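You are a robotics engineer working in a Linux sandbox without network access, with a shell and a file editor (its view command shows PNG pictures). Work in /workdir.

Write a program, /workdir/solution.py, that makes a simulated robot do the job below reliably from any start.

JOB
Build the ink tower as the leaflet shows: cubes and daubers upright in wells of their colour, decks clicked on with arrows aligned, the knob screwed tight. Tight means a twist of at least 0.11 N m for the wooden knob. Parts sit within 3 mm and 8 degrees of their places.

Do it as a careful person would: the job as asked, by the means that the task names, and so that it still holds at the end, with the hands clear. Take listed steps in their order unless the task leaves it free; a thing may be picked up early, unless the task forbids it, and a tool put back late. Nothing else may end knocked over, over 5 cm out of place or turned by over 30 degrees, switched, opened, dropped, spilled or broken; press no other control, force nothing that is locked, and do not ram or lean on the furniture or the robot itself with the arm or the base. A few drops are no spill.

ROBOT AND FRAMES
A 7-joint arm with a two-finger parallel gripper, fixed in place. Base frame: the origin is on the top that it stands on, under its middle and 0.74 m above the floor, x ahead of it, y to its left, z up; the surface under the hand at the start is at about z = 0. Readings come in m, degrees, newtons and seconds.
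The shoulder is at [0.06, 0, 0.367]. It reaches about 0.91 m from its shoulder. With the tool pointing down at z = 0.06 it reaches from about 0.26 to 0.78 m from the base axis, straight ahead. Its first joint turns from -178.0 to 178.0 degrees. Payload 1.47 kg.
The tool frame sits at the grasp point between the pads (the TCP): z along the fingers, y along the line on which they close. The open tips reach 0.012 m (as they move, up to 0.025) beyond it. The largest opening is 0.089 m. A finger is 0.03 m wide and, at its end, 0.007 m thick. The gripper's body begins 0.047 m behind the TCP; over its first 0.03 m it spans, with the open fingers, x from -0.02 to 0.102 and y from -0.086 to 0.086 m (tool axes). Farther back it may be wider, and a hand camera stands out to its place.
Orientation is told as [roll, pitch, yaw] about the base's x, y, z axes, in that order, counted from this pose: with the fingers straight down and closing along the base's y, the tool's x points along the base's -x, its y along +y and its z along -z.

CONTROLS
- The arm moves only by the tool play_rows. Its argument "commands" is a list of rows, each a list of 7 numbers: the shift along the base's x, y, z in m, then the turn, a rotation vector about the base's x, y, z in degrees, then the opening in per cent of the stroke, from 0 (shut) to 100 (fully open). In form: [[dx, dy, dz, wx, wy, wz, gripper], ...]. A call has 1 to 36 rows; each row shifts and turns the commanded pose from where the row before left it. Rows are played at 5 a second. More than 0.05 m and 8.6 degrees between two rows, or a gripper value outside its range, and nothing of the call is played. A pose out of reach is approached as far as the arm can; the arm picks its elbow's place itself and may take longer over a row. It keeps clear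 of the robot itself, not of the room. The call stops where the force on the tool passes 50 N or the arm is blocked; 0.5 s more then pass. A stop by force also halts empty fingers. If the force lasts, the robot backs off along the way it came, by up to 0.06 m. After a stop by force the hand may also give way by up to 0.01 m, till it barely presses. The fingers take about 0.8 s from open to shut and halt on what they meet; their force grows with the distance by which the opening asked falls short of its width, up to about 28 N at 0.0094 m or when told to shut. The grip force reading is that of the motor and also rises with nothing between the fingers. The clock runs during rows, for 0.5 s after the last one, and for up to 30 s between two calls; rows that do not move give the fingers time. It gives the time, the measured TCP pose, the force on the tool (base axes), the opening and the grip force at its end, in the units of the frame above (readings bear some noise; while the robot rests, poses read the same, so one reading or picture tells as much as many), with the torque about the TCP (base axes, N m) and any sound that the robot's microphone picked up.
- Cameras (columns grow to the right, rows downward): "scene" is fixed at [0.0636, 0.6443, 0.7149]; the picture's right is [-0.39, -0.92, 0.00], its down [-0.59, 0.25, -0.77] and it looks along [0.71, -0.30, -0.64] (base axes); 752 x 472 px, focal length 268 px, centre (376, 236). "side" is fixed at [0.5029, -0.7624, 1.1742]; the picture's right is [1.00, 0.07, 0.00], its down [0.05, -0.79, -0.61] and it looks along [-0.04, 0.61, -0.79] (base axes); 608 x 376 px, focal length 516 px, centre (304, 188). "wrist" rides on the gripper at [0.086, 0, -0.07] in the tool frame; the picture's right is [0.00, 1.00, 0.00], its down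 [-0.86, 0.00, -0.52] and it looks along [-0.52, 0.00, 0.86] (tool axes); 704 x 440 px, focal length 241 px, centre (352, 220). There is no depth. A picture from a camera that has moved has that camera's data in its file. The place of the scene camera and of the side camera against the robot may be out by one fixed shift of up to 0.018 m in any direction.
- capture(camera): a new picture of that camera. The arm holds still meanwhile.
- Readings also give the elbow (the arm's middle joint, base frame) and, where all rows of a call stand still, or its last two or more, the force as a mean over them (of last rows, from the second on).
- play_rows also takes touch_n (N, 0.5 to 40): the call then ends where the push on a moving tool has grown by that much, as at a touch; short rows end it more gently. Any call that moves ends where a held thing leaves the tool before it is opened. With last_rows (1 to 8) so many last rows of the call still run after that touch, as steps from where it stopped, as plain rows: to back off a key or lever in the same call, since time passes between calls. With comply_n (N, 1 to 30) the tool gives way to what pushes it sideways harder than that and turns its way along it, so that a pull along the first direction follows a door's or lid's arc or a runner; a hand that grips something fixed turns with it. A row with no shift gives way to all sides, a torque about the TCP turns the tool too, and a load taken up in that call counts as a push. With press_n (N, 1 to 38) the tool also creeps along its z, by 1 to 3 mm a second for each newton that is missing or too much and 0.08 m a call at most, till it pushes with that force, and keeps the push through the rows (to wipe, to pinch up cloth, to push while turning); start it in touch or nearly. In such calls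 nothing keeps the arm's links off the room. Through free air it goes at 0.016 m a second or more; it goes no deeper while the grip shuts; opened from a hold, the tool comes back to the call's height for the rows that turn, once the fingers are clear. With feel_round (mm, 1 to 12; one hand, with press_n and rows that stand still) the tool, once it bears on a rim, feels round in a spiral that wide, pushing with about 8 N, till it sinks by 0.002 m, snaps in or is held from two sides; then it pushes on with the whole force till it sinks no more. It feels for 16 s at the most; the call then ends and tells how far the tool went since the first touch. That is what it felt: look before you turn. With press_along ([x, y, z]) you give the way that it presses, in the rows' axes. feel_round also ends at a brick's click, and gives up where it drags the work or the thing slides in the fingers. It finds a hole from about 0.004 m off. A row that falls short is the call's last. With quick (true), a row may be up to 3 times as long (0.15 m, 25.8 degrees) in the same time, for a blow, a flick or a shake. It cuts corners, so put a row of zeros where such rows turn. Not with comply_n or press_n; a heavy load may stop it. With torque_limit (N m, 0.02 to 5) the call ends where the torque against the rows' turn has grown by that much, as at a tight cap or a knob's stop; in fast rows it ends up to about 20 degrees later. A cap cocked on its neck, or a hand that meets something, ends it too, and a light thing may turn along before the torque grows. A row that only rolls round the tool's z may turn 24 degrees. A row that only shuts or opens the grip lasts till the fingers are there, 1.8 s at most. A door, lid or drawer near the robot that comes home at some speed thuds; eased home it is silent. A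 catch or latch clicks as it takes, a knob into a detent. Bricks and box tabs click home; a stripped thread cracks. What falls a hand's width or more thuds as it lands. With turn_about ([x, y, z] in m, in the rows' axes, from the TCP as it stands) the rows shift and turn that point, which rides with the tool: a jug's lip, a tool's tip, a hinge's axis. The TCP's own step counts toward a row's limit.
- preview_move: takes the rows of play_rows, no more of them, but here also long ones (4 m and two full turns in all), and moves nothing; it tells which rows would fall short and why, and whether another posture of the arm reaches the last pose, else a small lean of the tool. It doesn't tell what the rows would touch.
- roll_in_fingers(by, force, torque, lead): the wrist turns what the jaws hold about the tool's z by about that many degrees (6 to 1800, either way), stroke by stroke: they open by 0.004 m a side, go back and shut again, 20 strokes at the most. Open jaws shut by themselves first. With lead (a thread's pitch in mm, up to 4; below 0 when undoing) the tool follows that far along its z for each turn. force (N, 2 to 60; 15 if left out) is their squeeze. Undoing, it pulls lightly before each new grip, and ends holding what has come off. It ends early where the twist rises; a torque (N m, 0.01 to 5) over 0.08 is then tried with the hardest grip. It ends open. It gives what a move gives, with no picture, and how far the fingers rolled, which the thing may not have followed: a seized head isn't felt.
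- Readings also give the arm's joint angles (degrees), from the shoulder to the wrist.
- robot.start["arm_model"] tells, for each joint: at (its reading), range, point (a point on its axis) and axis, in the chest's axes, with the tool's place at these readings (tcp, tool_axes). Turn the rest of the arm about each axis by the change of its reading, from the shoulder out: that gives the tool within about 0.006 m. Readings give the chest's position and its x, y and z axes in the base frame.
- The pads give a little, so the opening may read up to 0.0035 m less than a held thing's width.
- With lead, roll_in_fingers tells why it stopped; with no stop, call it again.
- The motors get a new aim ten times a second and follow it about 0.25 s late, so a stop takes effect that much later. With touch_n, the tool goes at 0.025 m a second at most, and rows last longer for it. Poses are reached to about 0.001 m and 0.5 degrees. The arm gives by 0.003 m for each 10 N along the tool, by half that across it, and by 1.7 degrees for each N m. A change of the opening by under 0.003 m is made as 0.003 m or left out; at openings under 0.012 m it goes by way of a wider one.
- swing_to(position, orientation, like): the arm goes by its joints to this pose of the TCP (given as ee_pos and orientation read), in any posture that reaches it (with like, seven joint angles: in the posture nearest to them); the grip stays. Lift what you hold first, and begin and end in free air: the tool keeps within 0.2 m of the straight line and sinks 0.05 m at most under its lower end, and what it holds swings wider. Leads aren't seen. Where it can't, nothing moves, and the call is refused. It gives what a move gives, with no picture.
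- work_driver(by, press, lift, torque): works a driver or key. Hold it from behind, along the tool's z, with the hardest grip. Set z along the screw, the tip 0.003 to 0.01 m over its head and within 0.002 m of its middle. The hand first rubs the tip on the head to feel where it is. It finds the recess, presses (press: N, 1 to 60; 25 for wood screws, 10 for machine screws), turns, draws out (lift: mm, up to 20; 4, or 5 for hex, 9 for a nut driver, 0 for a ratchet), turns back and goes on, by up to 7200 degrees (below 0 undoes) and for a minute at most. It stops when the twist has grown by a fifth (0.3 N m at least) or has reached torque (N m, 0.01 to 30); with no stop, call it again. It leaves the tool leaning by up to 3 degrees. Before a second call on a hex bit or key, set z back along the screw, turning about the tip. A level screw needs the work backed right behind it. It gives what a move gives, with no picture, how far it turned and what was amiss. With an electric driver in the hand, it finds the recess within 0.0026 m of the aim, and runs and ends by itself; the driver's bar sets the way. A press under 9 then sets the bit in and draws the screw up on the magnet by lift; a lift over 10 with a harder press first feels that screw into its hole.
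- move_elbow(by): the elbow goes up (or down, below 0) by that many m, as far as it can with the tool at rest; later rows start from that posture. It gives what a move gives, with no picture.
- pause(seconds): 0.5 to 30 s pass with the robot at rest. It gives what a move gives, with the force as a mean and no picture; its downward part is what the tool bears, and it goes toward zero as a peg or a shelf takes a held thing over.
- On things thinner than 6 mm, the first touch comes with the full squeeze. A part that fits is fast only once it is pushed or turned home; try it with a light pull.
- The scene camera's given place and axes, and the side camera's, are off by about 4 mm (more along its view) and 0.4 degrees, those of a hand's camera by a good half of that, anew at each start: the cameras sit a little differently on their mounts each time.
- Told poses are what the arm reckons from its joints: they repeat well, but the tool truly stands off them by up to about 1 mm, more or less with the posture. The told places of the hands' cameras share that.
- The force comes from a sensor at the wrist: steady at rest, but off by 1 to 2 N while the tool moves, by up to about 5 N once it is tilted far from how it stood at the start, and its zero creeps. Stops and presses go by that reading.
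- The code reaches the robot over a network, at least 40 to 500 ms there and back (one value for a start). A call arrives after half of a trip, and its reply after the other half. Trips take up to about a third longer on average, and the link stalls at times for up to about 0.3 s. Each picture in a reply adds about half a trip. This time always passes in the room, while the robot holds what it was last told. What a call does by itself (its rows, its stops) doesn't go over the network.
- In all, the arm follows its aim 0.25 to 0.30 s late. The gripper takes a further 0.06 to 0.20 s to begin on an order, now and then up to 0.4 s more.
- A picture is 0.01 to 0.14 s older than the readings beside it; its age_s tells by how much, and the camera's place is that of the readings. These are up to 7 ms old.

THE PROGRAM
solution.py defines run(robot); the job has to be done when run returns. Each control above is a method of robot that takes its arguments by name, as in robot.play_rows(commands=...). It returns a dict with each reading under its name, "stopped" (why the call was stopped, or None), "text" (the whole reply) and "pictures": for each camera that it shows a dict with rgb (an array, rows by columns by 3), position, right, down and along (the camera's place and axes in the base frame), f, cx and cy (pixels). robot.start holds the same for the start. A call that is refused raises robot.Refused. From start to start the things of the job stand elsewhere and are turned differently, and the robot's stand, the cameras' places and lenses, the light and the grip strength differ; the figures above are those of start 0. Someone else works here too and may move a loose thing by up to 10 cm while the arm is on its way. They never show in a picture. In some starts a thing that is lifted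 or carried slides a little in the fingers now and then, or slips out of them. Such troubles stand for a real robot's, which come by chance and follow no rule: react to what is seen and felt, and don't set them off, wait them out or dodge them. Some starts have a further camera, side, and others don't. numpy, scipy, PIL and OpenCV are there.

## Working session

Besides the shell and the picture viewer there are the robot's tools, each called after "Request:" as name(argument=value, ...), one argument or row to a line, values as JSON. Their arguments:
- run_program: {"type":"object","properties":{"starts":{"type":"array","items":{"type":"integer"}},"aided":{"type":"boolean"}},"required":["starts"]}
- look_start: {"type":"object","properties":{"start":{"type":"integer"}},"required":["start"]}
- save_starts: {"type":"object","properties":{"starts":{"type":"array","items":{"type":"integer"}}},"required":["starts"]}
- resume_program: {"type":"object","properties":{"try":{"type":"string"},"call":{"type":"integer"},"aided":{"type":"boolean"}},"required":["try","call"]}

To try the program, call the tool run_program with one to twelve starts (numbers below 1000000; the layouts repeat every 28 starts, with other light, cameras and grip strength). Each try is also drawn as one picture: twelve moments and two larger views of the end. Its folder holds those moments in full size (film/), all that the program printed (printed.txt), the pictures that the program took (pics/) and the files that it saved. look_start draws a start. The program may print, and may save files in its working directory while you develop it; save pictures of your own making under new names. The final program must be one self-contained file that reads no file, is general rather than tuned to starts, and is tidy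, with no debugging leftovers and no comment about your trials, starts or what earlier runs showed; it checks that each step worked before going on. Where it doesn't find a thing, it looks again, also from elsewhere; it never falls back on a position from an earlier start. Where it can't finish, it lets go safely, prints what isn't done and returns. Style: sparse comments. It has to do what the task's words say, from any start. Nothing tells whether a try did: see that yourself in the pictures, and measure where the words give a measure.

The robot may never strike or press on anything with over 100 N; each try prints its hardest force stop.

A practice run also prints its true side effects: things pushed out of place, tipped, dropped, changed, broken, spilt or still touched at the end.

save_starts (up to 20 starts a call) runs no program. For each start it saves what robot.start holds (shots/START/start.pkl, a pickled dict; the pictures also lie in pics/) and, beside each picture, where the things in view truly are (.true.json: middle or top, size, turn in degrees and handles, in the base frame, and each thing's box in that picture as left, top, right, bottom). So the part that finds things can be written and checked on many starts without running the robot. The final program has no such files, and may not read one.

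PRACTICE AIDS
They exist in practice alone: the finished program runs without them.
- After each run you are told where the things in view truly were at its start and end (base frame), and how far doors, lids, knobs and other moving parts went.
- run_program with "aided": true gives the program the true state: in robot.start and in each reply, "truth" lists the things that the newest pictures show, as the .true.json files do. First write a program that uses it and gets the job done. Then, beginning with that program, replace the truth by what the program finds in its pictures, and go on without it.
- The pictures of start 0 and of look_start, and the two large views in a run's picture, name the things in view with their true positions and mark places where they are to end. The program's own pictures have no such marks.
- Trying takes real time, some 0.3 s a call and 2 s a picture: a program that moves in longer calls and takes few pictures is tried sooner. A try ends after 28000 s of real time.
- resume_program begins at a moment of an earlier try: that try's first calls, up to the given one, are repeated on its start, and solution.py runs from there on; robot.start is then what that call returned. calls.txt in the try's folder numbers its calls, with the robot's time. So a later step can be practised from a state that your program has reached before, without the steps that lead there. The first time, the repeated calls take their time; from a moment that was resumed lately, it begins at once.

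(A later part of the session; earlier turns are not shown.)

```bash
cd /workdir; cat src/a_head.py src/b_arm.py src/c_models.py
```

```text
"""Builds the ink tower: cubes, decks, daubers and knob, in the leaflet's order.

Parts are found by matching solid models to the pictures, the hand camera is calibrated
on the tower base, and each step is checked by touch and by sight. Lengths are in metres.
"""
import copy
from collections import namedtuple

import cv2
import numpy as np
from scipy.spatial import ConvexHull
from scipy.spatial.transform import Rotation

MM = 0.001
UP = np.array([0.0, 0.0, 1.0])


class Trouble(Exception):
    """A step did not work out."""


class HemmedIn(Trouble):
    """The hand cannot get at a part."""


# ---------------------------------------------------------------- poses

def turn(axis, degrees):
    """Rotation matrices about x (0), y (1) or z (2)."""
    a = np.radians(degrees)
    i, j = (axis + 1) % 3, (axis + 2) % 3
    rot = np.zeros(np.shape(a) + (3, 3))
    rot[..., axis, axis] = 1
    rot[..., i, i] = rot[..., j, j] = np.cos(a)
    rot[..., j, i] = np.sin(a)
    rot[..., i, j] = -np.sin(a)
    return rot


def pose(position=(0, 0, 0), rot=np.eye(3)):
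    t = np.eye(4)
    t[:3, :3], t[:3, 3] = rot, position
    return t


def inverse(t):
    return pose(-t[:3, :3].T @ t[:3, 3], t[:3, :3].T)


def apply(t, points):
    return np.asarray(points) @ t[:3, :3].T + t[:3, 3]


def shifted(t, shift):
    return pose(t[:3, 3] + shift, t[:3, :3])


def twist(v):
    """The pose of a shift and a rotation vector."""
    return pose(v[:3], Rotation.from_rotvec(v[3:]).as_matrix())


def align(a, b):
    """The least rotations that take unit vectors a to b."""
    axis = np.cross(a, b)
    angle = np.arctan2(norm(axis), (a * b).sum(-1))
    return Rotation.from_rotvec(axis * (angle / (norm(axis) + 1e-12))[..., None]).as_matrix()


def arc(cosine):
    return np.degrees(np.arccos(np.clip(cosine, -1, 1)))


def heading(v):
    return np.degrees(np.arctan2(v[1], v[0]))


def wrap(degrees, period=360):
    return (degrees + period / 2) % period - period / 2


def norm(v):
    return np.linalg.norm(v, axis=-1)


# ---------------------------------------------------------------- arm and hand

DOWN = np.diag([-1.0, 1.0, -1.0])
SHOULDER = np.array([0.06, 0.0, 0.367])
UPPER_ARM = np.array([0.0525, 0.0, 0.293])
FOREARM = np.array([-0.0775, 0.0, 0.3425])
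WRIST = np.array([-0.076, 0.0, 0.2468])
FLANGE = np.diag([-1.0, -1.0, 1.0])
JOINT_MIN = np.array([-175, -116, -175, -3, -175, -95, -175])
JOINT_MAX = np.array([175, 118, 175, 181, 175, 178, 175])
STROKE = 0.0889
CAMERA_MOUNT = pose((0.0856, 0, -0.0701), turn(1, -31.1) @ turn(2, 90))


def tool_pose(position, yaw, tilt=0.0):
    """Fingers down, leaning by tilt about the line on which they close."""
    return pose(position, turn(2, yaw) @ turn(1, tilt) @ DOWN)


def tip_reach(opening):
    return np.sqrt(0.055 ** 2 - (opening / 2 - 0.009) ** 2) - 0.030


def hand_spheres(opening):
    """Rows of x, y, z, radius in the tool frame."""
    tip, half = tip_reach(opening), opening / 2
    balls = [(0, 0, -0.06, 0.02), (0, 0, -0.085, 0.028), (0, 0, -0.145, 0.04),
             (0.07, 0, -0.11, 0.013), (0.05, 0, -0.135, 0.013)]
    for s in (-1, 1):
        balls += [(0, s * 0.035, -0.062, 0.02), (0, s * 0.027, -0.088, 0.028),
                  (0, s * 0.01, -0.115, 0.038), (-0.035, s * 0.015, -0.1, 0.02),
                  (-0.035, s * 0.015, -0.125, 0.02), (0.09, s * 0.008, -0.08, 0.022),
                  (0, s * (half + 0.026), tip - 0.068, 0.016)]
        for x in (-0.008, 0.008):
            balls += [(x, s * (half + 0.011), tip - 0.046, 0.01)]
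        for x in (-0.012, -0.004, 0.004, 0.012):
            balls += [(x, s * (half + r), tip - z, r) for z, r in
                      ((0.0035, 0.0035), (0.01, 0.0035), (0.019, 0.005), (0.028, 0.005))]
    return np.array(balls)


def arm_frames(q):
    """For postures in rows: the links' spheres, and the tool's rotations and places."""
    r3 = turn(2, q[:, 0]) @ turn(1, q[:, 1]) @ turn(2, q[:, 2])
    r4 = r3 @ turn(1, q[:, 3])
    r6 = r4 @ turn(2, q[:, 4]) @ turn(1, q[:, 5])
    elbow = SHOULDER + r3 @ UPPER_ARM
    wrist = elbow + r4 @ FOREARM
    links = [SHOULDER + r3 @ (0, 0, z) for z in (0.08, 0.16, 0.24)] + [elbow]
    links += [elbow + r4 @ (-0.0775, 0, z) for z in (0.06, 0.13, 0.2, 0.27)] + [wrist]
    links += [wrist + r6 @ (-0.076, 0, z) for z in (-0.01, 0.055)]
    return np.stack(links, 1), r6 @ turn(2, q[:, 6]) @ FLANGE, wrist + r6 @ WRIST


LINK_RADII = np.array([0.06, 0.055, 0.055, 0.07, 0.05, 0.045, 0.045, 0.045, 0.055, 0.05, 0.045])


def postures(tool, q7=np.arange(-174.0, 175.0, 1.5)):
    """Joint angles that reach a tool pose with the wrist not flipped, for these values of the last joint."""
    r6 = tool[:3, :3] @ FLANGE @ turn(2, -q7)
    back = SHOULDER - tool[:3, 3] + r6 @ WRIST
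    upper, fore = norm(UPPER_ARM), norm(FOREARM)
    bend = (norm(back) ** 2 - upper ** 2 - fore ** 2) / (2 * upper * fore)
    straight = heading(UPPER_ARM[[2, 0]]) - heading(FOREARM[[2, 0]])
    q4 = straight + np.degrees(np.arccos(np.clip(bend, -1, 1)))
    v4 = -(turn(1, -q4) @ UPPER_ARM + FOREARM)
    v6 = np.einsum('nji,nj->ni', r6, back)
    sine = -v6[:, 1] / v4[:, 0]
    cosine = np.sqrt(np.clip(1 - sine ** 2, 0, 1))
    q5 = np.degrees(np.arctan2(sine, cosine))
    q6 = wrap(np.degrees(np.arctan2(v4[:, 0] * cosine, v4[:, 2]) - np.arctan2(v6[:, 0], v6[:, 2])))
    r3 = r6 @ turn(1, -q6) @ turn(2, -q5) @ turn(1, -q4)
    found = []
    for s in (1, -1):
        q1 = np.degrees(np.arctan2(s * r3[:, 1, 2], s * r3[:, 0, 2]))
        q2 = s * np.degrees(np.arccos(np.clip(r3[:, 2, 2], -1, 1)))
        q3 = np.degrees(np.arctan2(s * r3[:, 2, 1], -s * r3[:, 2, 0]))
        found.append(np.c_[q1, q2, q3, q4, q5, q6, q7][(abs(bend) < 1) & (abs(sine) < 1)])
    q = np.vstack(found)
    return q[((q > JOINT_MIN + 2) & (q < JOINT_MAX - 2)).all(1)]


def box_distance(points, low, high):
    d = np.maximum(np.subtract(low, points), np.subtract(points, high))
    return norm(np.maximum(d, 0)) + np.minimum(d.max(-1), 0)


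def stand_distance(points):
    """Distance from the robot's own plate, foot and column."""
    plate = box_distance(points, (-0.22, -0.128, 0.066), (0.136, 0.222, 0.1))
    foot = np.hypot(np.maximum(norm(points[..., :2]) - 0.115, 0), np.maximum(points[..., 2] - 0.07, 0))
    column = box_distance(points, (0.06, 0, 0.1), SHOULDER) - 0.06
    return np.minimum(np.minimum(plate, foot), column)


def self_clearance(links, rot, tcp):
    """Clearance of postures from the robot itself."""
    head = np.array([(0, 0, -0.13), (0.09, 0, -0.08), (0, 0, -0.06)])
    hand = tcp[:, None] + np.einsum('nij,kj->nki', rot, head)
    outer = np.concatenate([links[:, 6:], hand], 1)
    radii = np.r_[LINK_RADII[6:], 0.045, 0.025, 0.03]
    stand = (stand_distance(outer) - radii).min(1)
    upper = norm(outer[:, 1:, None] - links[:, None, :3]) - radii[1:, None] - LINK_RADII[:3]
    fore = norm(hand[:, :, None] - links[:, None, 5:8]) - radii[-3:, None] - LINK_RADII[5:8]
    mast = (norm(links[..., :2] - (-0.14, 0.15)) - 0.035 - LINK_RADII).min(1)
    behind = (links[..., 0] - LINK_RADII + 0.23).min(1)
    return np.min([stand, upper.min((1, 2)), fore.min((1, 2)), mast, behind], 0)


# ---------------------------------------------------------------- models of the parts

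COLOURS = {
    'pink': (228, 150, 178), 'orange': (228, 165, 98), 'red': (222, 64, 60),
    'purple': (128, 72, 152), 'yellow': (236, 222, 80), 'green': (100, 165, 68),
    'teal': (48, 165, 165), 'blue': (72, 108, 192), 'wood': (228, 192, 130),
    'white': (224, 221, 215), 'grey': (160, 157, 155), 'black': (52, 48, 44),
    'table': (208, 192, 155)}
INKS = list(COLOURS)[:8]
CORNERS = np.array([(-1, -1), (1, -1), (1, 1), (-1, 1)])
WELL_PITCH = 0.029


def rectangle(half_x, half_y=None, centre=(0, 0)):
    return CORNERS * (half_x, half_y or half_x) + np.array(centre)


def rounded(half, radius):
    a = np.radians(np.arange(4)[:, None] * 90 + (180, 225, 270))
    return (CORNERS[:, None] * (half - radius) + radius * np.stack([np.cos(a), np.sin(a)], -1)).reshape(-1, 2)


def circle(radius, centre=(0, 0), sides=20):
    a = np.arange(sides) * 2 * np.pi / sides
    return radius * (1 + 3.3 / sides ** 2) * np.c_[np.cos(a), np.sin(a)] + centre


class Solid:
    """A convex slab between two heights, perhaps tapered or with a hole; given in mm."""

    def __init__(self, outline, z0, z1, colour, hole=None, taper=1.0, pale=0.0, sharp=True):
        self.name = colour
        self.colour = np.multiply(COLOURS[colour], 1 - pale) + 255 * pale
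        self.walls, points, tangents = [], [], []
        for ring in [outline] + ([] if hole is None else [hole]):
            low = np.c_[ring, np.full(len(ring), z0)] * MM
            high = np.c_[ring * taper, np.full(len(ring), z1)] * MM
            normals = np.cross(np.roll(low, -1, 0) - low, high - low)
            normals /= norm(normals)[:, None]
            self.walls.append(np.c_[normals, (normals * low).sum(1)])
            lines = [(high, np.roll(high, -1, 0))]
            if z1 - z0 > 0.5:
                lines += [(low, np.roll(low, -1, 0)), (low, high)]
            for a, b in (pair for starts, ends in lines for pair in zip(starts, ends)):
                count = max(1, int(norm(b - a) / 0.002))
                points.append(a + (b - a) * ((np.arange(count) + 0.5) / count)[:, None])
                tangents.append(np.tile((b - a) / norm(b - a), (count, 1)))
        self.walls[0] = np.vstack([self.walls[0], (0, 0, 1, z1 * MM), (0, 0, -1, -z0 * MM)])
        points, tangents = np.vstack(points), np.vstack(tangents)
        self.low, self.high = points.min(0), points.max(0)
        self.edges = np.c_[points, tangents][:len(points) if sharp else 0]

    def moved(self, shift, sharp):
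        twin = copy.copy(self)
        twin.walls = [np.c_[w[:, :3], w[:, 3] + w[:, :3] @ shift] for w in self.walls]
        twin.low, twin.high = self.low + shift, self.high + shift
        twin.edges = (self.edges + np.r_[shift, 0, 0, 0])[:None if sharp else 0]
        return twin

    def cast(self, origin, rays):
        """Where rays enter (inf if they miss), and the normals there."""
        spans = []
        for planes in self.walls:
            slope = rays @ planes[:, :3].T
            t = (planes[:, 3] - planes[:, :3] @ origin) / np.where(slope == 0, 1e-12, slope)
            spans.append((np.where(slope < 0, t, -np.inf), np.where(slope < 0, np.inf, t)))
        enter, leave = spans[0][0].max(1), spans[0][1].min(1)
        normal = self.walls[0][spans[0][0].argmax(1), :3]
        if len(spans) > 1:
            wall = spans[1][1].min(1)
            hollow = (spans[1][0].max(1) < enter) & (enter < wall)
            enter = np.where(hollow, wall, enter)
            normal[hollow] = -self.walls[1][spans[1][1].argmin(1)[hollow], :3]
        return np.where((enter < leave) & (enter > 0), enter, np.inf), normal


class Model:
    def __init__(self, solids, inks=()):
        self.solids, self.inks = solids, inks
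        self.edges = np.vstack([s.edges for s in solids])
        self.low = np.min([s.low for s in solids], 0)
        self.high = np.max([s.high for s in solids], 0)
        self.hull = self.edges[ConvexHull(self.edges[:, :3]).vertices, :3] if len(self.edges) else None
        self.centre, self.radius = (self.low + self.high) / 2, norm(self.high - self.low) / 2

    def plus(self, other, shift):
        """This model with another on it; only the topmost deck's edges are kept for measuring."""
        deck = len(other.inks) > 1
        solids = [s.moved(np.zeros(3), not deck) for s in self.solids]
        return Model(solids + [s.moved(shift, deck) for s in other.solids], other.inks if deck else self.inks)

    def distance(self, points):
        """A lower bound of the distance from the model."""
        return np.min([(points @ s.walls[0][:, :3].T - s.walls[0][:, 3]).max(-1) for s in self.solids], 0)

    def skin(self, rng, count=500):
        """Points spread over the surface, with their normals, the areas they stand for and their colours."""
        found, colours = [], np.array([s.colour for s in self.solids])
        for axis in np.vstack([np.eye(3), -np.eye(3)]):
            eye, span = self.centre + 5 * axis, (self.high - self.low) * (axis == 0)
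            rays = span * rng.uniform(-0.5, 0.5, (count, 3)) - 5 * axis
            enter, normals = (np.array(a) for a in zip(*(s.cast(eye, rays) for s in self.solids)))
            first, normal = enter.argmin(0), normals[enter.argmin(0), np.arange(count)]
            facing = normal @ axis
            i = np.flatnonzero((enter.min(0) < np.inf) & (facing >= abs(normal).max(1)))
            area = span[axis == 0].prod() / count / facing[i]
            found.append(np.c_[eye + rays[i] * enter.min(0)[i, None], normal[i], area, colours[first[i]]])
        points, normal, area, colour = np.split(rng.permutation(np.vstack(found)), [3, 6, 7], 1)
        return points, normal, area[:, 0], colour


def cube_model(ink):
    return Model([Solid(rounded(15.8, 2.4), 0, 10.5, 'black'), Solid(rounded(16, 2.4), 10.5, 18.1, ink),
                  Solid(rounded(15.8, 2.4), 18.1, 20.8, 'black'),
                  Solid(rectangle(14.5), 20.8, 20.85, ink, sharp=False),
                  Solid(rectangle(13.5), 20.85, 20.9, 'white', sharp=False),
                  Solid(circle(13.15), 20.9, 20.95, ink, pale=0.1)], [ink])


def dauber_model(ink):
    return Model([Solid(circle(8.75), 0, 30.6, ink), Solid(circle(7.8), 30.6, 35.6, ink, pale=0.2),
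                  Solid(circle(7.8), 35.6, 40, ink, taper=0.52, pale=0.2)], [ink])


def knob_model():
    return Model([Solid(circle(3.8), 0, 0.05, 'black', sharp=False), Solid(circle(8.7), 0.05, 11, 'wood'),
                  Solid(circle(9.5), 11, 14, 'wood', taper=15 / 9.5), Solid(circle(15), 14, 25, 'wood'),
                  Solid(circle(15), 25, 29, 'wood', taper=0.67)], ['wood'])


def deck_model(inks, floor, post, top, round_wells=False):
    solids = [Solid(rounded(50.8, 4), floor - 5, floor, 'white'),
              Solid(np.array([(0, -49.5), (7.3, -34), (-7.3, -34)]), floor, floor + 0.2, 'black'),
              Solid(rectangle(8.8), floor, post, 'white')]
    if floor > 5:
        solids.append(Solid(rounded(60, 8), 0, floor - 5, 'grey', sharp=False))
    solids.append(Solid(circle(4), post, top, 'grey') if round_wells else Solid(rectangle(5, 3.5), post, top, 'white'))
    for ink, at in zip(inks, CORNERS * WELL_PITCH / MM):
        if round_wells:
            solids.append(Solid(circle(13, at), floor, floor + 9, ink, hole=circle(9.7, at)))
        else:
            solids.append(Solid(rectangle(19.45, None, at), floor, floor + 5.9, ink, hole=rectangle(16.7, None, at)))
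    return Model(solids, inks)


def backdrop_model():
    """The leaflet and the wall behind it: x leads back from the leaflet's foot, y is up."""
    return Model([Solid(np.array([(0, 0), (200, 0), (200, 270), (140, 270)]), -212, 212, 'white', sharp=False),
                  Solid(rectangle(150, 500, (350, 500)), -1000, 1000, 'white', sharp=False)])


def stand_model():
    return Model([Solid(rectangle(178, 175, (-42, 47)), 66, 100, 'black', sharp=False),
                  Solid(circle(112), 0, 66, 'black', sharp=False),
                  Solid(circle(62, (60, 0)), 100, 400, 'white', sharp=False)])


def hand_model(opening):
    """What the gripper hides from its camera, in the tool frame."""
    tip, half = tip_reach(opening) / MM, opening / MM / 2
    solids = [Solid(rectangle(26, 70), -120, -41, 'black')]
    for s in (-1, 1):
        solids += [Solid(rectangle(17.5, 6.5, (0, s * (half + 6.5))), tip - 45, tip + 2, 'black'),
                   Solid(rectangle(20, 24, (0, s * (half + 25))), tip - 80, tip - 33, 'black')]
    return Model(solids)
```

```bash
cd /workdir; cat src/f_motion.py
```

```text
# ---------------------------------------------------------------- planning

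# A way to stand at a part: the tool's pose there, the pose it comes from, and the posture for that.
Stance = namedtuple('Stance', 'cost tool hover posture')
EASY = 220
EASY_SEAT = 175
LEAN_COST = 4
TILTS = np.arange(-55.0, 56.0)


def cheapest(stances):
    return sorted(filter(None, stances), key=lambda s: s.cost)


def best_posture(tool, like, pull=0.1):
    """The cost of the most natural posture for a tool pose, and that posture."""
    last_joint = np.arange(-174.0, 175.0, 1.5)
    for fine in (False, True):
        q = postures(tool, last_joint)
        if not len(q):
            return np.inf, None
        # With the upper arm upright, joints 1 and 3 trade angles too fast for the coarse steps.
        shoulder = 1 if fine else np.clip(abs(q[:, 1]) / 25, 0.02, 1)
        clearance = self_clearance(*arm_frames(q))
        cost = shoulder * (abs(q[:, 2]) + 0.5 * abs(wrap(q[:, 0] - heading(tool[:3, 3] - SHOULDER)))) + 0.3 * abs(q[:, 4])
        cost += 4 * np.maximum(q[:, 3] - 172, 0) + 4 * np.maximum(48 - q[:, 3], 0) + np.maximum(abs(q[:, 6]) - 155, 0)
        cost += 3 * np.maximum(-20 - q[:, 5], 0)
        cost += np.where(clearance < 0.008, np.inf, 3000 * np.maximum(0.03 - clearance, 0))
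        change = abs(q - like)
        k = (cost + pull * (change.sum(1) - (1 - shoulder) * change[:, [0, 2]].sum(1))).argmin()
        last_joint = q[k, 6] + np.linspace(-1.5, 1.5, 121)
    return cost[k], q[k]


def best_stroke(tool, way, like):
    """The cost of coming straight in to a tool pose, and postures along the way."""
    costs, chain = [], [like]
    for share, pull in ((1, 0.1), (0.5, 1.5), (0, 1.5)):
        cost, q = best_posture(shifted(tool, way * share), chain[-1], pull)
        if cost == np.inf or (share < 1 and abs(q - chain[-1])[4:].max() > 60):
            return np.inf, None
        costs.append(cost + 25 * max(q[3] - 176, 0))
        chain.append(q)
    return (np.mean(costs) + max(costs)) / 2 + 0.08 * abs(chain[1] - like).sum(), np.array(chain[1:])


def pose_of(q):
    _, rot, tcp = arm_frames(q[None])
    return pose(tcp[0], rot[0])


def above(point, height, yaw, tilt=0.0, reach=(0.3, 0.6)):
    """A tool pose over a point, drawn into the ring that the arm reaches with ease."""
    out = (point - SHOULDER) * (1, 1, 0)
    return tool_pose(SHOULDER * (1, 1, 0) + out * np.clip(norm(out), *reach) / norm(out) + UP * height, yaw, tilt)


def attitude(tool):
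    """The yaw and tilt of a tool pose."""
    yaw = heading(tool[:3, 1]) - 90
    along = turn(2, -yaw) @ tool[:3, 2]
    return yaw, np.degrees(np.arctan2(-along[0], -along[2]))


def spheres_at(links_rot_tcp, balls):
    _, rot, tcp = links_rot_tcp
    return tcp[:, None] + np.einsum('nij,kj->nki', rot, balls[:, :3])


def girth(part, grasp):
    """A part's width between the fingers."""
    return np.ptp(part.core() @ grasp[1, :3])


def spread_for(part, grasp):
    """The opening with which the fingers go round a part."""
    return girth(part, grasp) + 0.014


def squared(part, grasp):
    """A part's pose in the tool frame once the jaws have squared it."""
    centre, rot = part.core().mean(0), grasp[:3, :3]
    rot = align(rot @ part.facing(rot[1], not part.is_deck), np.eye(3)[1]) @ rot
    return pose(apply(grasp, centre) * (1, 0, 1), rot) @ pose(-centre)


def grips(part, t):
    """Tool poses that take an upright part at pose t from straight above."""
    height = part.kind.tips + tip_reach(part.kind.width)
    return [t @ tool_pose(UP * height, yaw) for yaw in range(0, 360, 90 if part.kind.repeat else 30)]


def ways_down(part, grasp, offsets=np.zeros((1, 3))):
    """For offsets of a held part in the fingers, and all TILTS: the cost of resting it on the table so."""
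    up = (turn(1, TILTS) @ DOWN)[:, 2]
    own = up @ grasp[:3, :3]
    face, balls = part.upper_face(own), hand_spheres(girth(part, grasp))
    off = arc((own * face).sum(1))
    hand = (up @ balls[:, :3].T - balls[:, 3] - 0.005 * (balls[:, 3] > 0.008)).min(1)
    gap = hand - (up @ apply(grasp, part.model.hull).T).min(1) - offsets @ up.T
    cost = LEAN_COST * arc(face[:, 2]) + 8 * off + 0.6 * abs(TILTS) + 20000 * np.maximum(0.004 - gap, 0)
    return np.where((off < 13) & (gap > 0.001), cost, np.inf)


def holds(part, yaw, tilt):
    """Tool poses in one attitude whose pads hold a part as it lies: the best costs, one pose and its shifts."""
    tool = tool_pose(apply(part.pose, part.core().mean(0)), yaw, tilt)
    found = inverse(tool) @ part.pose
    grasp = squared(part, found)
    skew, width = arc(found[1, :3] @ grasp[1, :3]), girth(part, grasp)
    balls = hand_spheres(width)
    lowest = (apply(tool, balls[:, :3])[:, 2] - balls[:, 3])[balls[:, 3] < 0.008].min()
    shifts = np.array([(x, 0, z) for x in np.arange(-0.021, 0.022, 0.003) for z in np.arange(-0.012, 0.019, 0.003)])
    shifts = (shifts - UP * tip_reach(width)) @ tool[:3, :3].T
    shifts[:, 2] = np.maximum(shifts[:, 2], 0.003 - lowest)
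    offsets = -shifts @ tool[:3, :3]
    x, _, z = np.moveaxis(apply(grasp, part.patch()) + offsets[:, None], -1, 0)
    covered = ((abs(x) < 0.014) & (abs(z - tip_reach(width) + 0.015) < 0.014)).mean(1)
    cost = 350 * np.maximum(0.55 - covered, 0) + 1500 * abs(offsets[:, 0]) + 2.5 * skew + 0.9 * abs(tilt) + 120 * abs(grasp[1, 2])
    cost += ways_down(part, grasp, offsets).min(1) + np.where((covered < 0.2) | (skew > 32), np.inf, 0)
    best = np.argsort(cost)[:min(30, np.isfinite(cost).sum())]
    return cost[best], tool, shifts[best]


def following(tool, part, before):
    """A grip that was planned for a part's former pose, moved along with the part."""
    yaw = wrap(yaw_of(part.pose) - yaw_of(before), part.kind.repeat or 1e-9)
    return pose(part.middle(), turn(2, yaw)) @ shifted(tool, -apply(before, part.model.centre))


def load_of(part, grasp):
    balls = part.spheres()
    return np.c_[apply(grasp, balls[:, :3]), balls[:, 3]]


class Planner:
    """Finds stances and ways that keep clear of the things in a scene."""

    def __init__(self, scene):
        self.scene = scene
        self.reset()

    def reset(self):
        self.failed, self.finger_room = [], 0.001

    def crowding(self, tool, balls, *skip, shifts=np.zeros(3)):
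        """The cost of having the hand there, or at each of some shifts; inf if it would touch something."""
        points, radii = apply(tool, balls[:, :3]) + shifts[..., None, :], balls[:, 3]
        body = radii > 0.008
        gap, lifted = (self.scene.distance(points + UP * z, *skip) - radii for z in (0, 0.005))
        gap = np.where(body, np.minimum(gap, points[..., 2] - radii), gap)
        stand = (stand_distance(points) - radii).min(-1)
        tight = (1 - np.where(body, gap / 0.018, lifted / 0.007)).max(-1)
        touches = (gap < np.where(body, 0.003, self.finger_room)).any(-1) | (stand < 0.018)
        return np.where(touches, np.inf, 250 * np.maximum(tight, 0) ** 2 + 6000 * np.maximum(0.032 - stand, 0))

    def stance(self, part, tool, grasp, like, seat=False):
        """The best way in to a tool pose that takes, leaves or seats a part; None if there is none."""
        opening = part.kind.width + 0.008 if seat else spread_for(part, grasp)
        balls = np.vstack([hand_spheres(opening), hand_spheres(girth(part, squared(part, grasp)))])
        loaded = balls if seat else np.vstack([balls, load_of(part, grasp)])
        tight = self.crowding(tool, balls, part)
        if tight == np.inf or not len(postures(tool)):
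            return None
        habit = 150 * sum(abs(tool - t).max() < 0.02 for t in self.failed)
        out = (tool[:3, 3] - SHOULDER) * (1, 1, 0)
        sideways = (out - tool[:3, 1] * (out @ tool[:3, 1])) / norm(out) * np.sign(0.45 - norm(out))
        ways = [UP * 0.09, UP * 0.085 + sideways * 0.03, UP * 0.06 + sideways * 0.06]
        if abs(tool[2, 2]) < 0.99:
            ways.append(-tool[:3, 2] * 0.09)
        best = None
        for k, way in enumerate(ways[:1] if seat else ways):
            on_way = max(self.crowding(shifted(tool, way * 0.12), balls, part),
                         self.crowding(tool, loaded, part, shifts=np.outer((0.3, 0.5, 0.75, 1), way)).max())
            effort, chain = best_stroke(tool, way, like) if on_way < np.inf else (np.inf, None)
            if chain is None:
                continue
            links = arm_frames(chain)[0]
            if norm(links[0] - links[-1]).max() > 0.2 or (self.scene.distance(links, part) - LINK_RADII).min() < 0.015:
                continue
            cost = float(max(tight, on_way)) + effort + habit + 20 * (k > 0)
            if best is None or cost < best.cost:
                best = Stance(cost, tool, shifted(tool, way), chain[0])
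            if on_way <= tight + 20 and effort < 60:
                break
        return best

    def picks(self, part, t, like):
        """Stances that take an upright part at pose t from straight above, the best first."""
        return cheapest(self.stance(part, tool, inverse(tool) @ t, like) for tool in grips(part, t))

    def all_picks(self, part, like):
        """Stances that take a part in any grip, the best first; the more upright it can then be set down, the better."""
        options = [holds(part, yaw_of(part.pose) + yaw, sign * tilt) for yaw in range(0, 360, 15)
                   for tilt in (0, 15, 25, 33, 40, 47, 54) for sign in (1, -1)[:1 + (tilt > 0)]]
        found = []
        for cost, tool, shifts in sorted((o for o in options if len(o[0])), key=lambda o: o[0][0]):
            if len(found) >= 4 and found[3].cost < cost[0] + 120:
                break
            balls = hand_spheres(spread_for(part, inverse(tool) @ part.pose))
            if part.is_deck:
                points = apply(inverse(part.pose), apply(tool, balls[:, :3]) + shifts[:, None])
                cost = np.where((part.model.distance(points) - balls[:, 3]).min(1) > 0.002, cost, np.inf)
            total = cost + self.crowding(tool, balls, part, shifts=shifts)
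            k = total.argmin()
            tool = shifted(tool, shifts[k])
            stance = self.stance(part, tool, inverse(tool) @ part.pose, like) if total[k] < np.inf else None
            found = cheapest(found + [stance and stance._replace(cost=stance.cost + cost[k])])
        return found

    def seats(self, part, like, grasp=None):
        """Stances that put a part into its place, the best first; a deck's grasp leaves only one."""
        t = self.scene.tower.pose @ pose(part.place)
        tools = [t @ inverse(grasp)] if part.is_deck and grasp is not None else grips(part, t)
        found = filter(None, (self.stance(part, tool, inverse(tool) @ t, like, seat=True) for tool in tools))
        return cheapest(s._replace(cost=s.cost + 400 * (s.tool[:2, 0] @ (t - self.scene.tower.pose)[:2, 3])
                                   + (part.kind is KNOB) * max(s.posture[6] - 30, 0)) for s in found)

    def hardest_seat(self, shift=np.zeros(3), enough=np.inf):
        """The cost of the hardest place that is still to be filled, if the tower were shifted."""
        hardest, like = 0.0, best_posture(above(self.scene.tower.pose[:3, 3], 0.2, 180), np.zeros(7))[1]
        for part in self.scene.loose:
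            scene = self.scene.at_turn_of(part)
            scene.tower.pose, scene.loose = shifted(scene.tower.pose, shift), []
            hardest = max(hardest, min((s.cost for s in Planner(scene).seats(part, like)), default=np.inf))
            if hardest >= enough:
                break
        return hardest

    def slides_freely(self, shift):
        """Whether the tower can be shifted just above the table."""
        tower = self.scene.tower
        rim = apply(tower.pose, tower.spheres()[:, :3])
        points = rim + np.linspace(0, 1, 16)[:, None, None] * shift
        gap = np.minimum(self.scene.distance(points, tower), stand_distance(points)).min(1)
        return (gap > min(gap[0] - 0.001, 0.012)).all()

    def tower_shifts(self, wanted, away_from=SHOULDER):
        """Free shifts, the best first, that take the tower from a point to where no place costs more than wanted."""
        tower, tried = self.scene.tower, []
        spots = self.scene.table_spots(0.01)
        shifts = (spots - tower.pose[:3, 3]) * (1, 1, 0)
        out, apart = (norm((spots - point)[:, :2]) for point in (SHOULDER, away_from))
        order = np.argsort(norm(shifts) - 0.5 * self.scene.distance(spots, tower))
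        for shift in shifts[order][((out > 0.28) & (out < 0.58) & (apart > 0.18) & (abs(norm(shifts) - 0.12) < 0.105))[order]]:
            if len(tried) < 20 and all(norm(shift - other) > 0.025 for other in tried) and self.slides_freely(shift):
                tried.append(shift)
                if self.hardest_seat(shift, wanted) < wanted:
                    yield shift

    def passable(self, a, b, balls, held, widening, floor):
        """Whether the arm can go by its joints from one posture to another, its clearances widening from the ends."""
        frames = arm_frames(np.linspace(a, b, int(abs(b - a).max() / 3) + 4))
        points = spheres_at(frames, balls)
        things = np.minimum((self.scene.distance(points, held) - balls[:, 3]).min(1),
                            (self.scene.distance(frames[0], held) - LINK_RADII).min(1))
        itself = np.minimum((stand_distance(points) - balls[:, 3]).min(1), self_clearance(*frames))
        height = (points[..., 2] - balls[:, 3]).min(1)
        gone, left = (norm(points - points[k]).max(1) for k in (0, -1))
        return all((gap > np.minimum(np.minimum(gap[0] + slope * gone, gap[-1] + slope * left), wanted) - 0.004).all()
                   for gap, slope, wanted in ((things, widening, 0.028), (itself, 0, 0.03), (height, 0.1, floor)))

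    def raised(self, q, by, ease, balls, held):
        """A higher posture, drawn by ease (0 to 1) towards an upright tool at a handy reach; None if there is none."""
        tool = pose_of(q)
        yaw, tilt = attitude(tool)
        tool = above(tool[:3, 3], min(tool[2, 3] + by, 0.4), yaw, tilt * (1 - ease), (0.14 + 0.2 * ease, 0.86 - 0.36 * ease))
        effort, posture = best_posture(tool, q, 0.6)
        return posture if effort < np.inf and self.crowding(tool, balls, held) < np.inf else None

    def route(self, start, goal, balls, held):
        """A clear chain of postures to a goal, with few and low stops; None if there is none."""
        stops = [self.raised(q, by, ease, balls, held) for by, ease in ((0.05, 0.45), (0.06, 0), (0.1, 0.65), (0.17, 0.9), (0.25, 1))
                 for q in (start, goal)]
        for margins in ((0.1, 0.085), (0.02, 0.085), (0.02, 0.06)):
            chains, unreached = [[start]], [q for q in stops if q is not None]
            for chain in chains:
                if self.passable(chain[-1], goal, balls, held, *margins):
                    return chain[1:] + [goal]
                clear = [self.passable(chain[-1], q, balls, held, *margins) for q in unreached]
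                chains += [chain + [q] for q, ok in zip(unreached, clear) if ok]
                unreached = [q for q, ok in zip(unreached, clear) if not ok]
        return None


# ---------------------------------------------------------------- the robot

class Arm:
    """The robot's readings, its moves and what it holds."""

    def __init__(self, robot, planner):
        self.robot, self.planner = robot, planner
        self.opening = STROKE
        self.held = self.grasp = None
        self.correction, self.offsets = np.eye(4), []
        self.read(robot.start)
        self.aim = self.tool

    def read(self, reply):
        self.reply, self.width, self.q = reply, reply['width'], np.array(reply['joint angles'])
        self.tool = pose(reply['ee_pos'], Rotation.from_euler('xyz', reply['orientation'], degrees=True).as_matrix() @ DOWN)
        if reply['stopped']:
            self.aim = self.tool
        if self.held:
            part = self.held
            part.pose = part.last_seen = self.tool @ self.grasp
            if self.width < 0.008 or 'left the tool' in (reply['stopped'] or ''):
                self.held = None
                part.lose()
                raise Trouble(f'the {part.name} slipped out of the fingers')

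    def spheres(self):
        balls = hand_spheres(np.clip(self.width, 0.01, STROKE))
        return np.vstack([balls, load_of(self.held, self.grasp)]) if self.held else balls

    def rows(self, goal, step):
        shift = goal[:3, 3] - self.aim[:3, 3]
        roll = Rotation.from_matrix(goal[:3, :3] @ self.aim[:3, :3].T).as_rotvec(degrees=True)
        count = int(np.clip(np.ceil(max(norm(shift) / step, norm(roll) / 8)), 1, 34))
        return [np.r_[shift / count, roll / count, min(100 * self.opening / STROKE, 100)].tolist()] * count

    def play(self, rows, **options):
        self.read(self.robot.play_rows(commands=rows, **options))
        LOG('      play', self.tool[:3, 3] * 1000, (self.tool - self.aim)[:3, 3] * 1000, self.width, self.reply['ft_force'], options or '', (self.reply['stopped'] or '')[:70], self.reply.get('heard', ''))  #D

    def move(self, goal, step=0.025, slack=0.003):
        """Go straight to a pose and settle there."""
        for _ in range(2):
            rows, self.aim = self.rows(goal, step), goal
            self.play(rows + self.rows(goal, 1) * 2)
            if norm((self.tool - goal)[:3, 3]) < slack:
                return
            self.aim = self.tool
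            if self.reply['stopped']:
                break
        raise Trouble('the arm fell short of its aim')

    def feel(self, shift, step, force):
        """Shift the tool till it meets this force; tells whether it did."""
        start, goal = self.aim, shifted(self.aim, shift)
        rows, self.aim = self.rows(goal, step), goal
        self.play(rows, touch_n=force)
        if self.reply['stopped']:
            self.aim = shifted(start, shift * ((self.tool - start)[:3, 3] @ shift) / (shift @ shift))
        return bool(self.reply['stopped'])

    def press(self, force, count=5, roll=0.0, **options):
        """Push along the fingers for some rows, then ease off; tells what was heard."""
        self.aim = self.aim @ pose(rot=turn(2, roll))
        row = np.r_[0, 0, 0, self.aim[:3, 2] * roll / count, 0].tolist()
        self.play([row] * count, press_n=force, **options)
        heard = self.reply.get('heard', '')
        self.play([[0] * 7] * 3, press_n=1.5)
        self.aim = self.aim @ pose((0, 0, (inverse(self.aim) @ self.tool)[2, 3]))
        return heard

    def set_fingers(self, opening):
        self.opening = opening
        self.play(self.rows(self.aim, 1))

    def reaches(self, goal):
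        return 'fall short' not in self.robot.preview_move(commands=self.rows(goal, 0.02))['text']

    def swing(self, goal):
        """Go by the joints to a posture, in pieces that stay near their straight lines."""
        for _ in range(6):
            path = np.linspace(self.q, goal, 21)
            tcp = arm_frames(path)[2]
            stops = [k for k in range(20, 2, -1) if (k == 20 or k < 17 and abs(path[k, 5]) > 10)
                     and norm(tcp[:k + 1] - np.linspace(tcp[0], tcp[k], k + 1)).max() < 0.16
                     and tcp[:k + 1, 2].min() > tcp[[0, k], 2].min() - 0.035]
            reached = next((k for k in stops[::2] if self.swing_to(path[k])), None)
            if reached in (None, 20):
                break
        return reached == 20

    def swing_to(self, q):
        tool = pose_of(q)
        angles = Rotation.from_matrix(tool[:3, :3] @ DOWN).as_euler('xyz', degrees=True)
        try:
            reply = self.robot.swing_to(position=tool[:3, 3].tolist(), orientation=angles.tolist(), like=q.tolist())
        except self.robot.Refused:
            LOG('      REFUSED', self.q.round(), q.round())  #D
            return False
        self.aim = tool
        LOG('      swing', tool[:3, 3] * 1000, np.round(attitude(tool)), q.round(), 'dq %.0f' % abs(reply['joint angles'] - q).max(), reply['time'], (reply['stopped'] or '')[:90], reply.get('heard', ''))  #D
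        self.read(reply)
        if reply['stopped']:
            raise Trouble('the arm was stopped on its way')
        return True

    def trace(self, goal):
        """Take the tool by straight steps along the way that the joints would take to a posture."""
        for q in np.linspace(self.q, goal, int(abs(goal - self.q).max() / 20) + 2)[1:]:
            self.move(pose_of(q), slack=0.01)

    def travel(self, goal):
        """Go to a posture; tells whether there was a clear way."""
        chain = self.planner.route(self.q, goal, self.spheres(), self.held)
        for q in chain or []:
            if not self.swing(q):
                self.trace(q)
        return chain is not None

    def look(self):
        """A picture; its camera's place, less its steady offset, also tells where the tool has settled."""
        picture = self.robot.capture(camera='wrist')['pictures']['wrist']
        axes = Rotation.from_matrix(np.c_[picture['right'], picture['down'], picture['along']]).as_matrix()
        tool = pose(picture['position'], axes) @ inverse(CAMERA_MOUNT)
        self.offsets.append((tool - self.tool)[:3, 3])
        self.tool = shifted(tool, -np.mean(self.offsets, 0))
        return View(picture, self.tool, self.correction, np.clip(self.width, 0.002, STROKE))
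```

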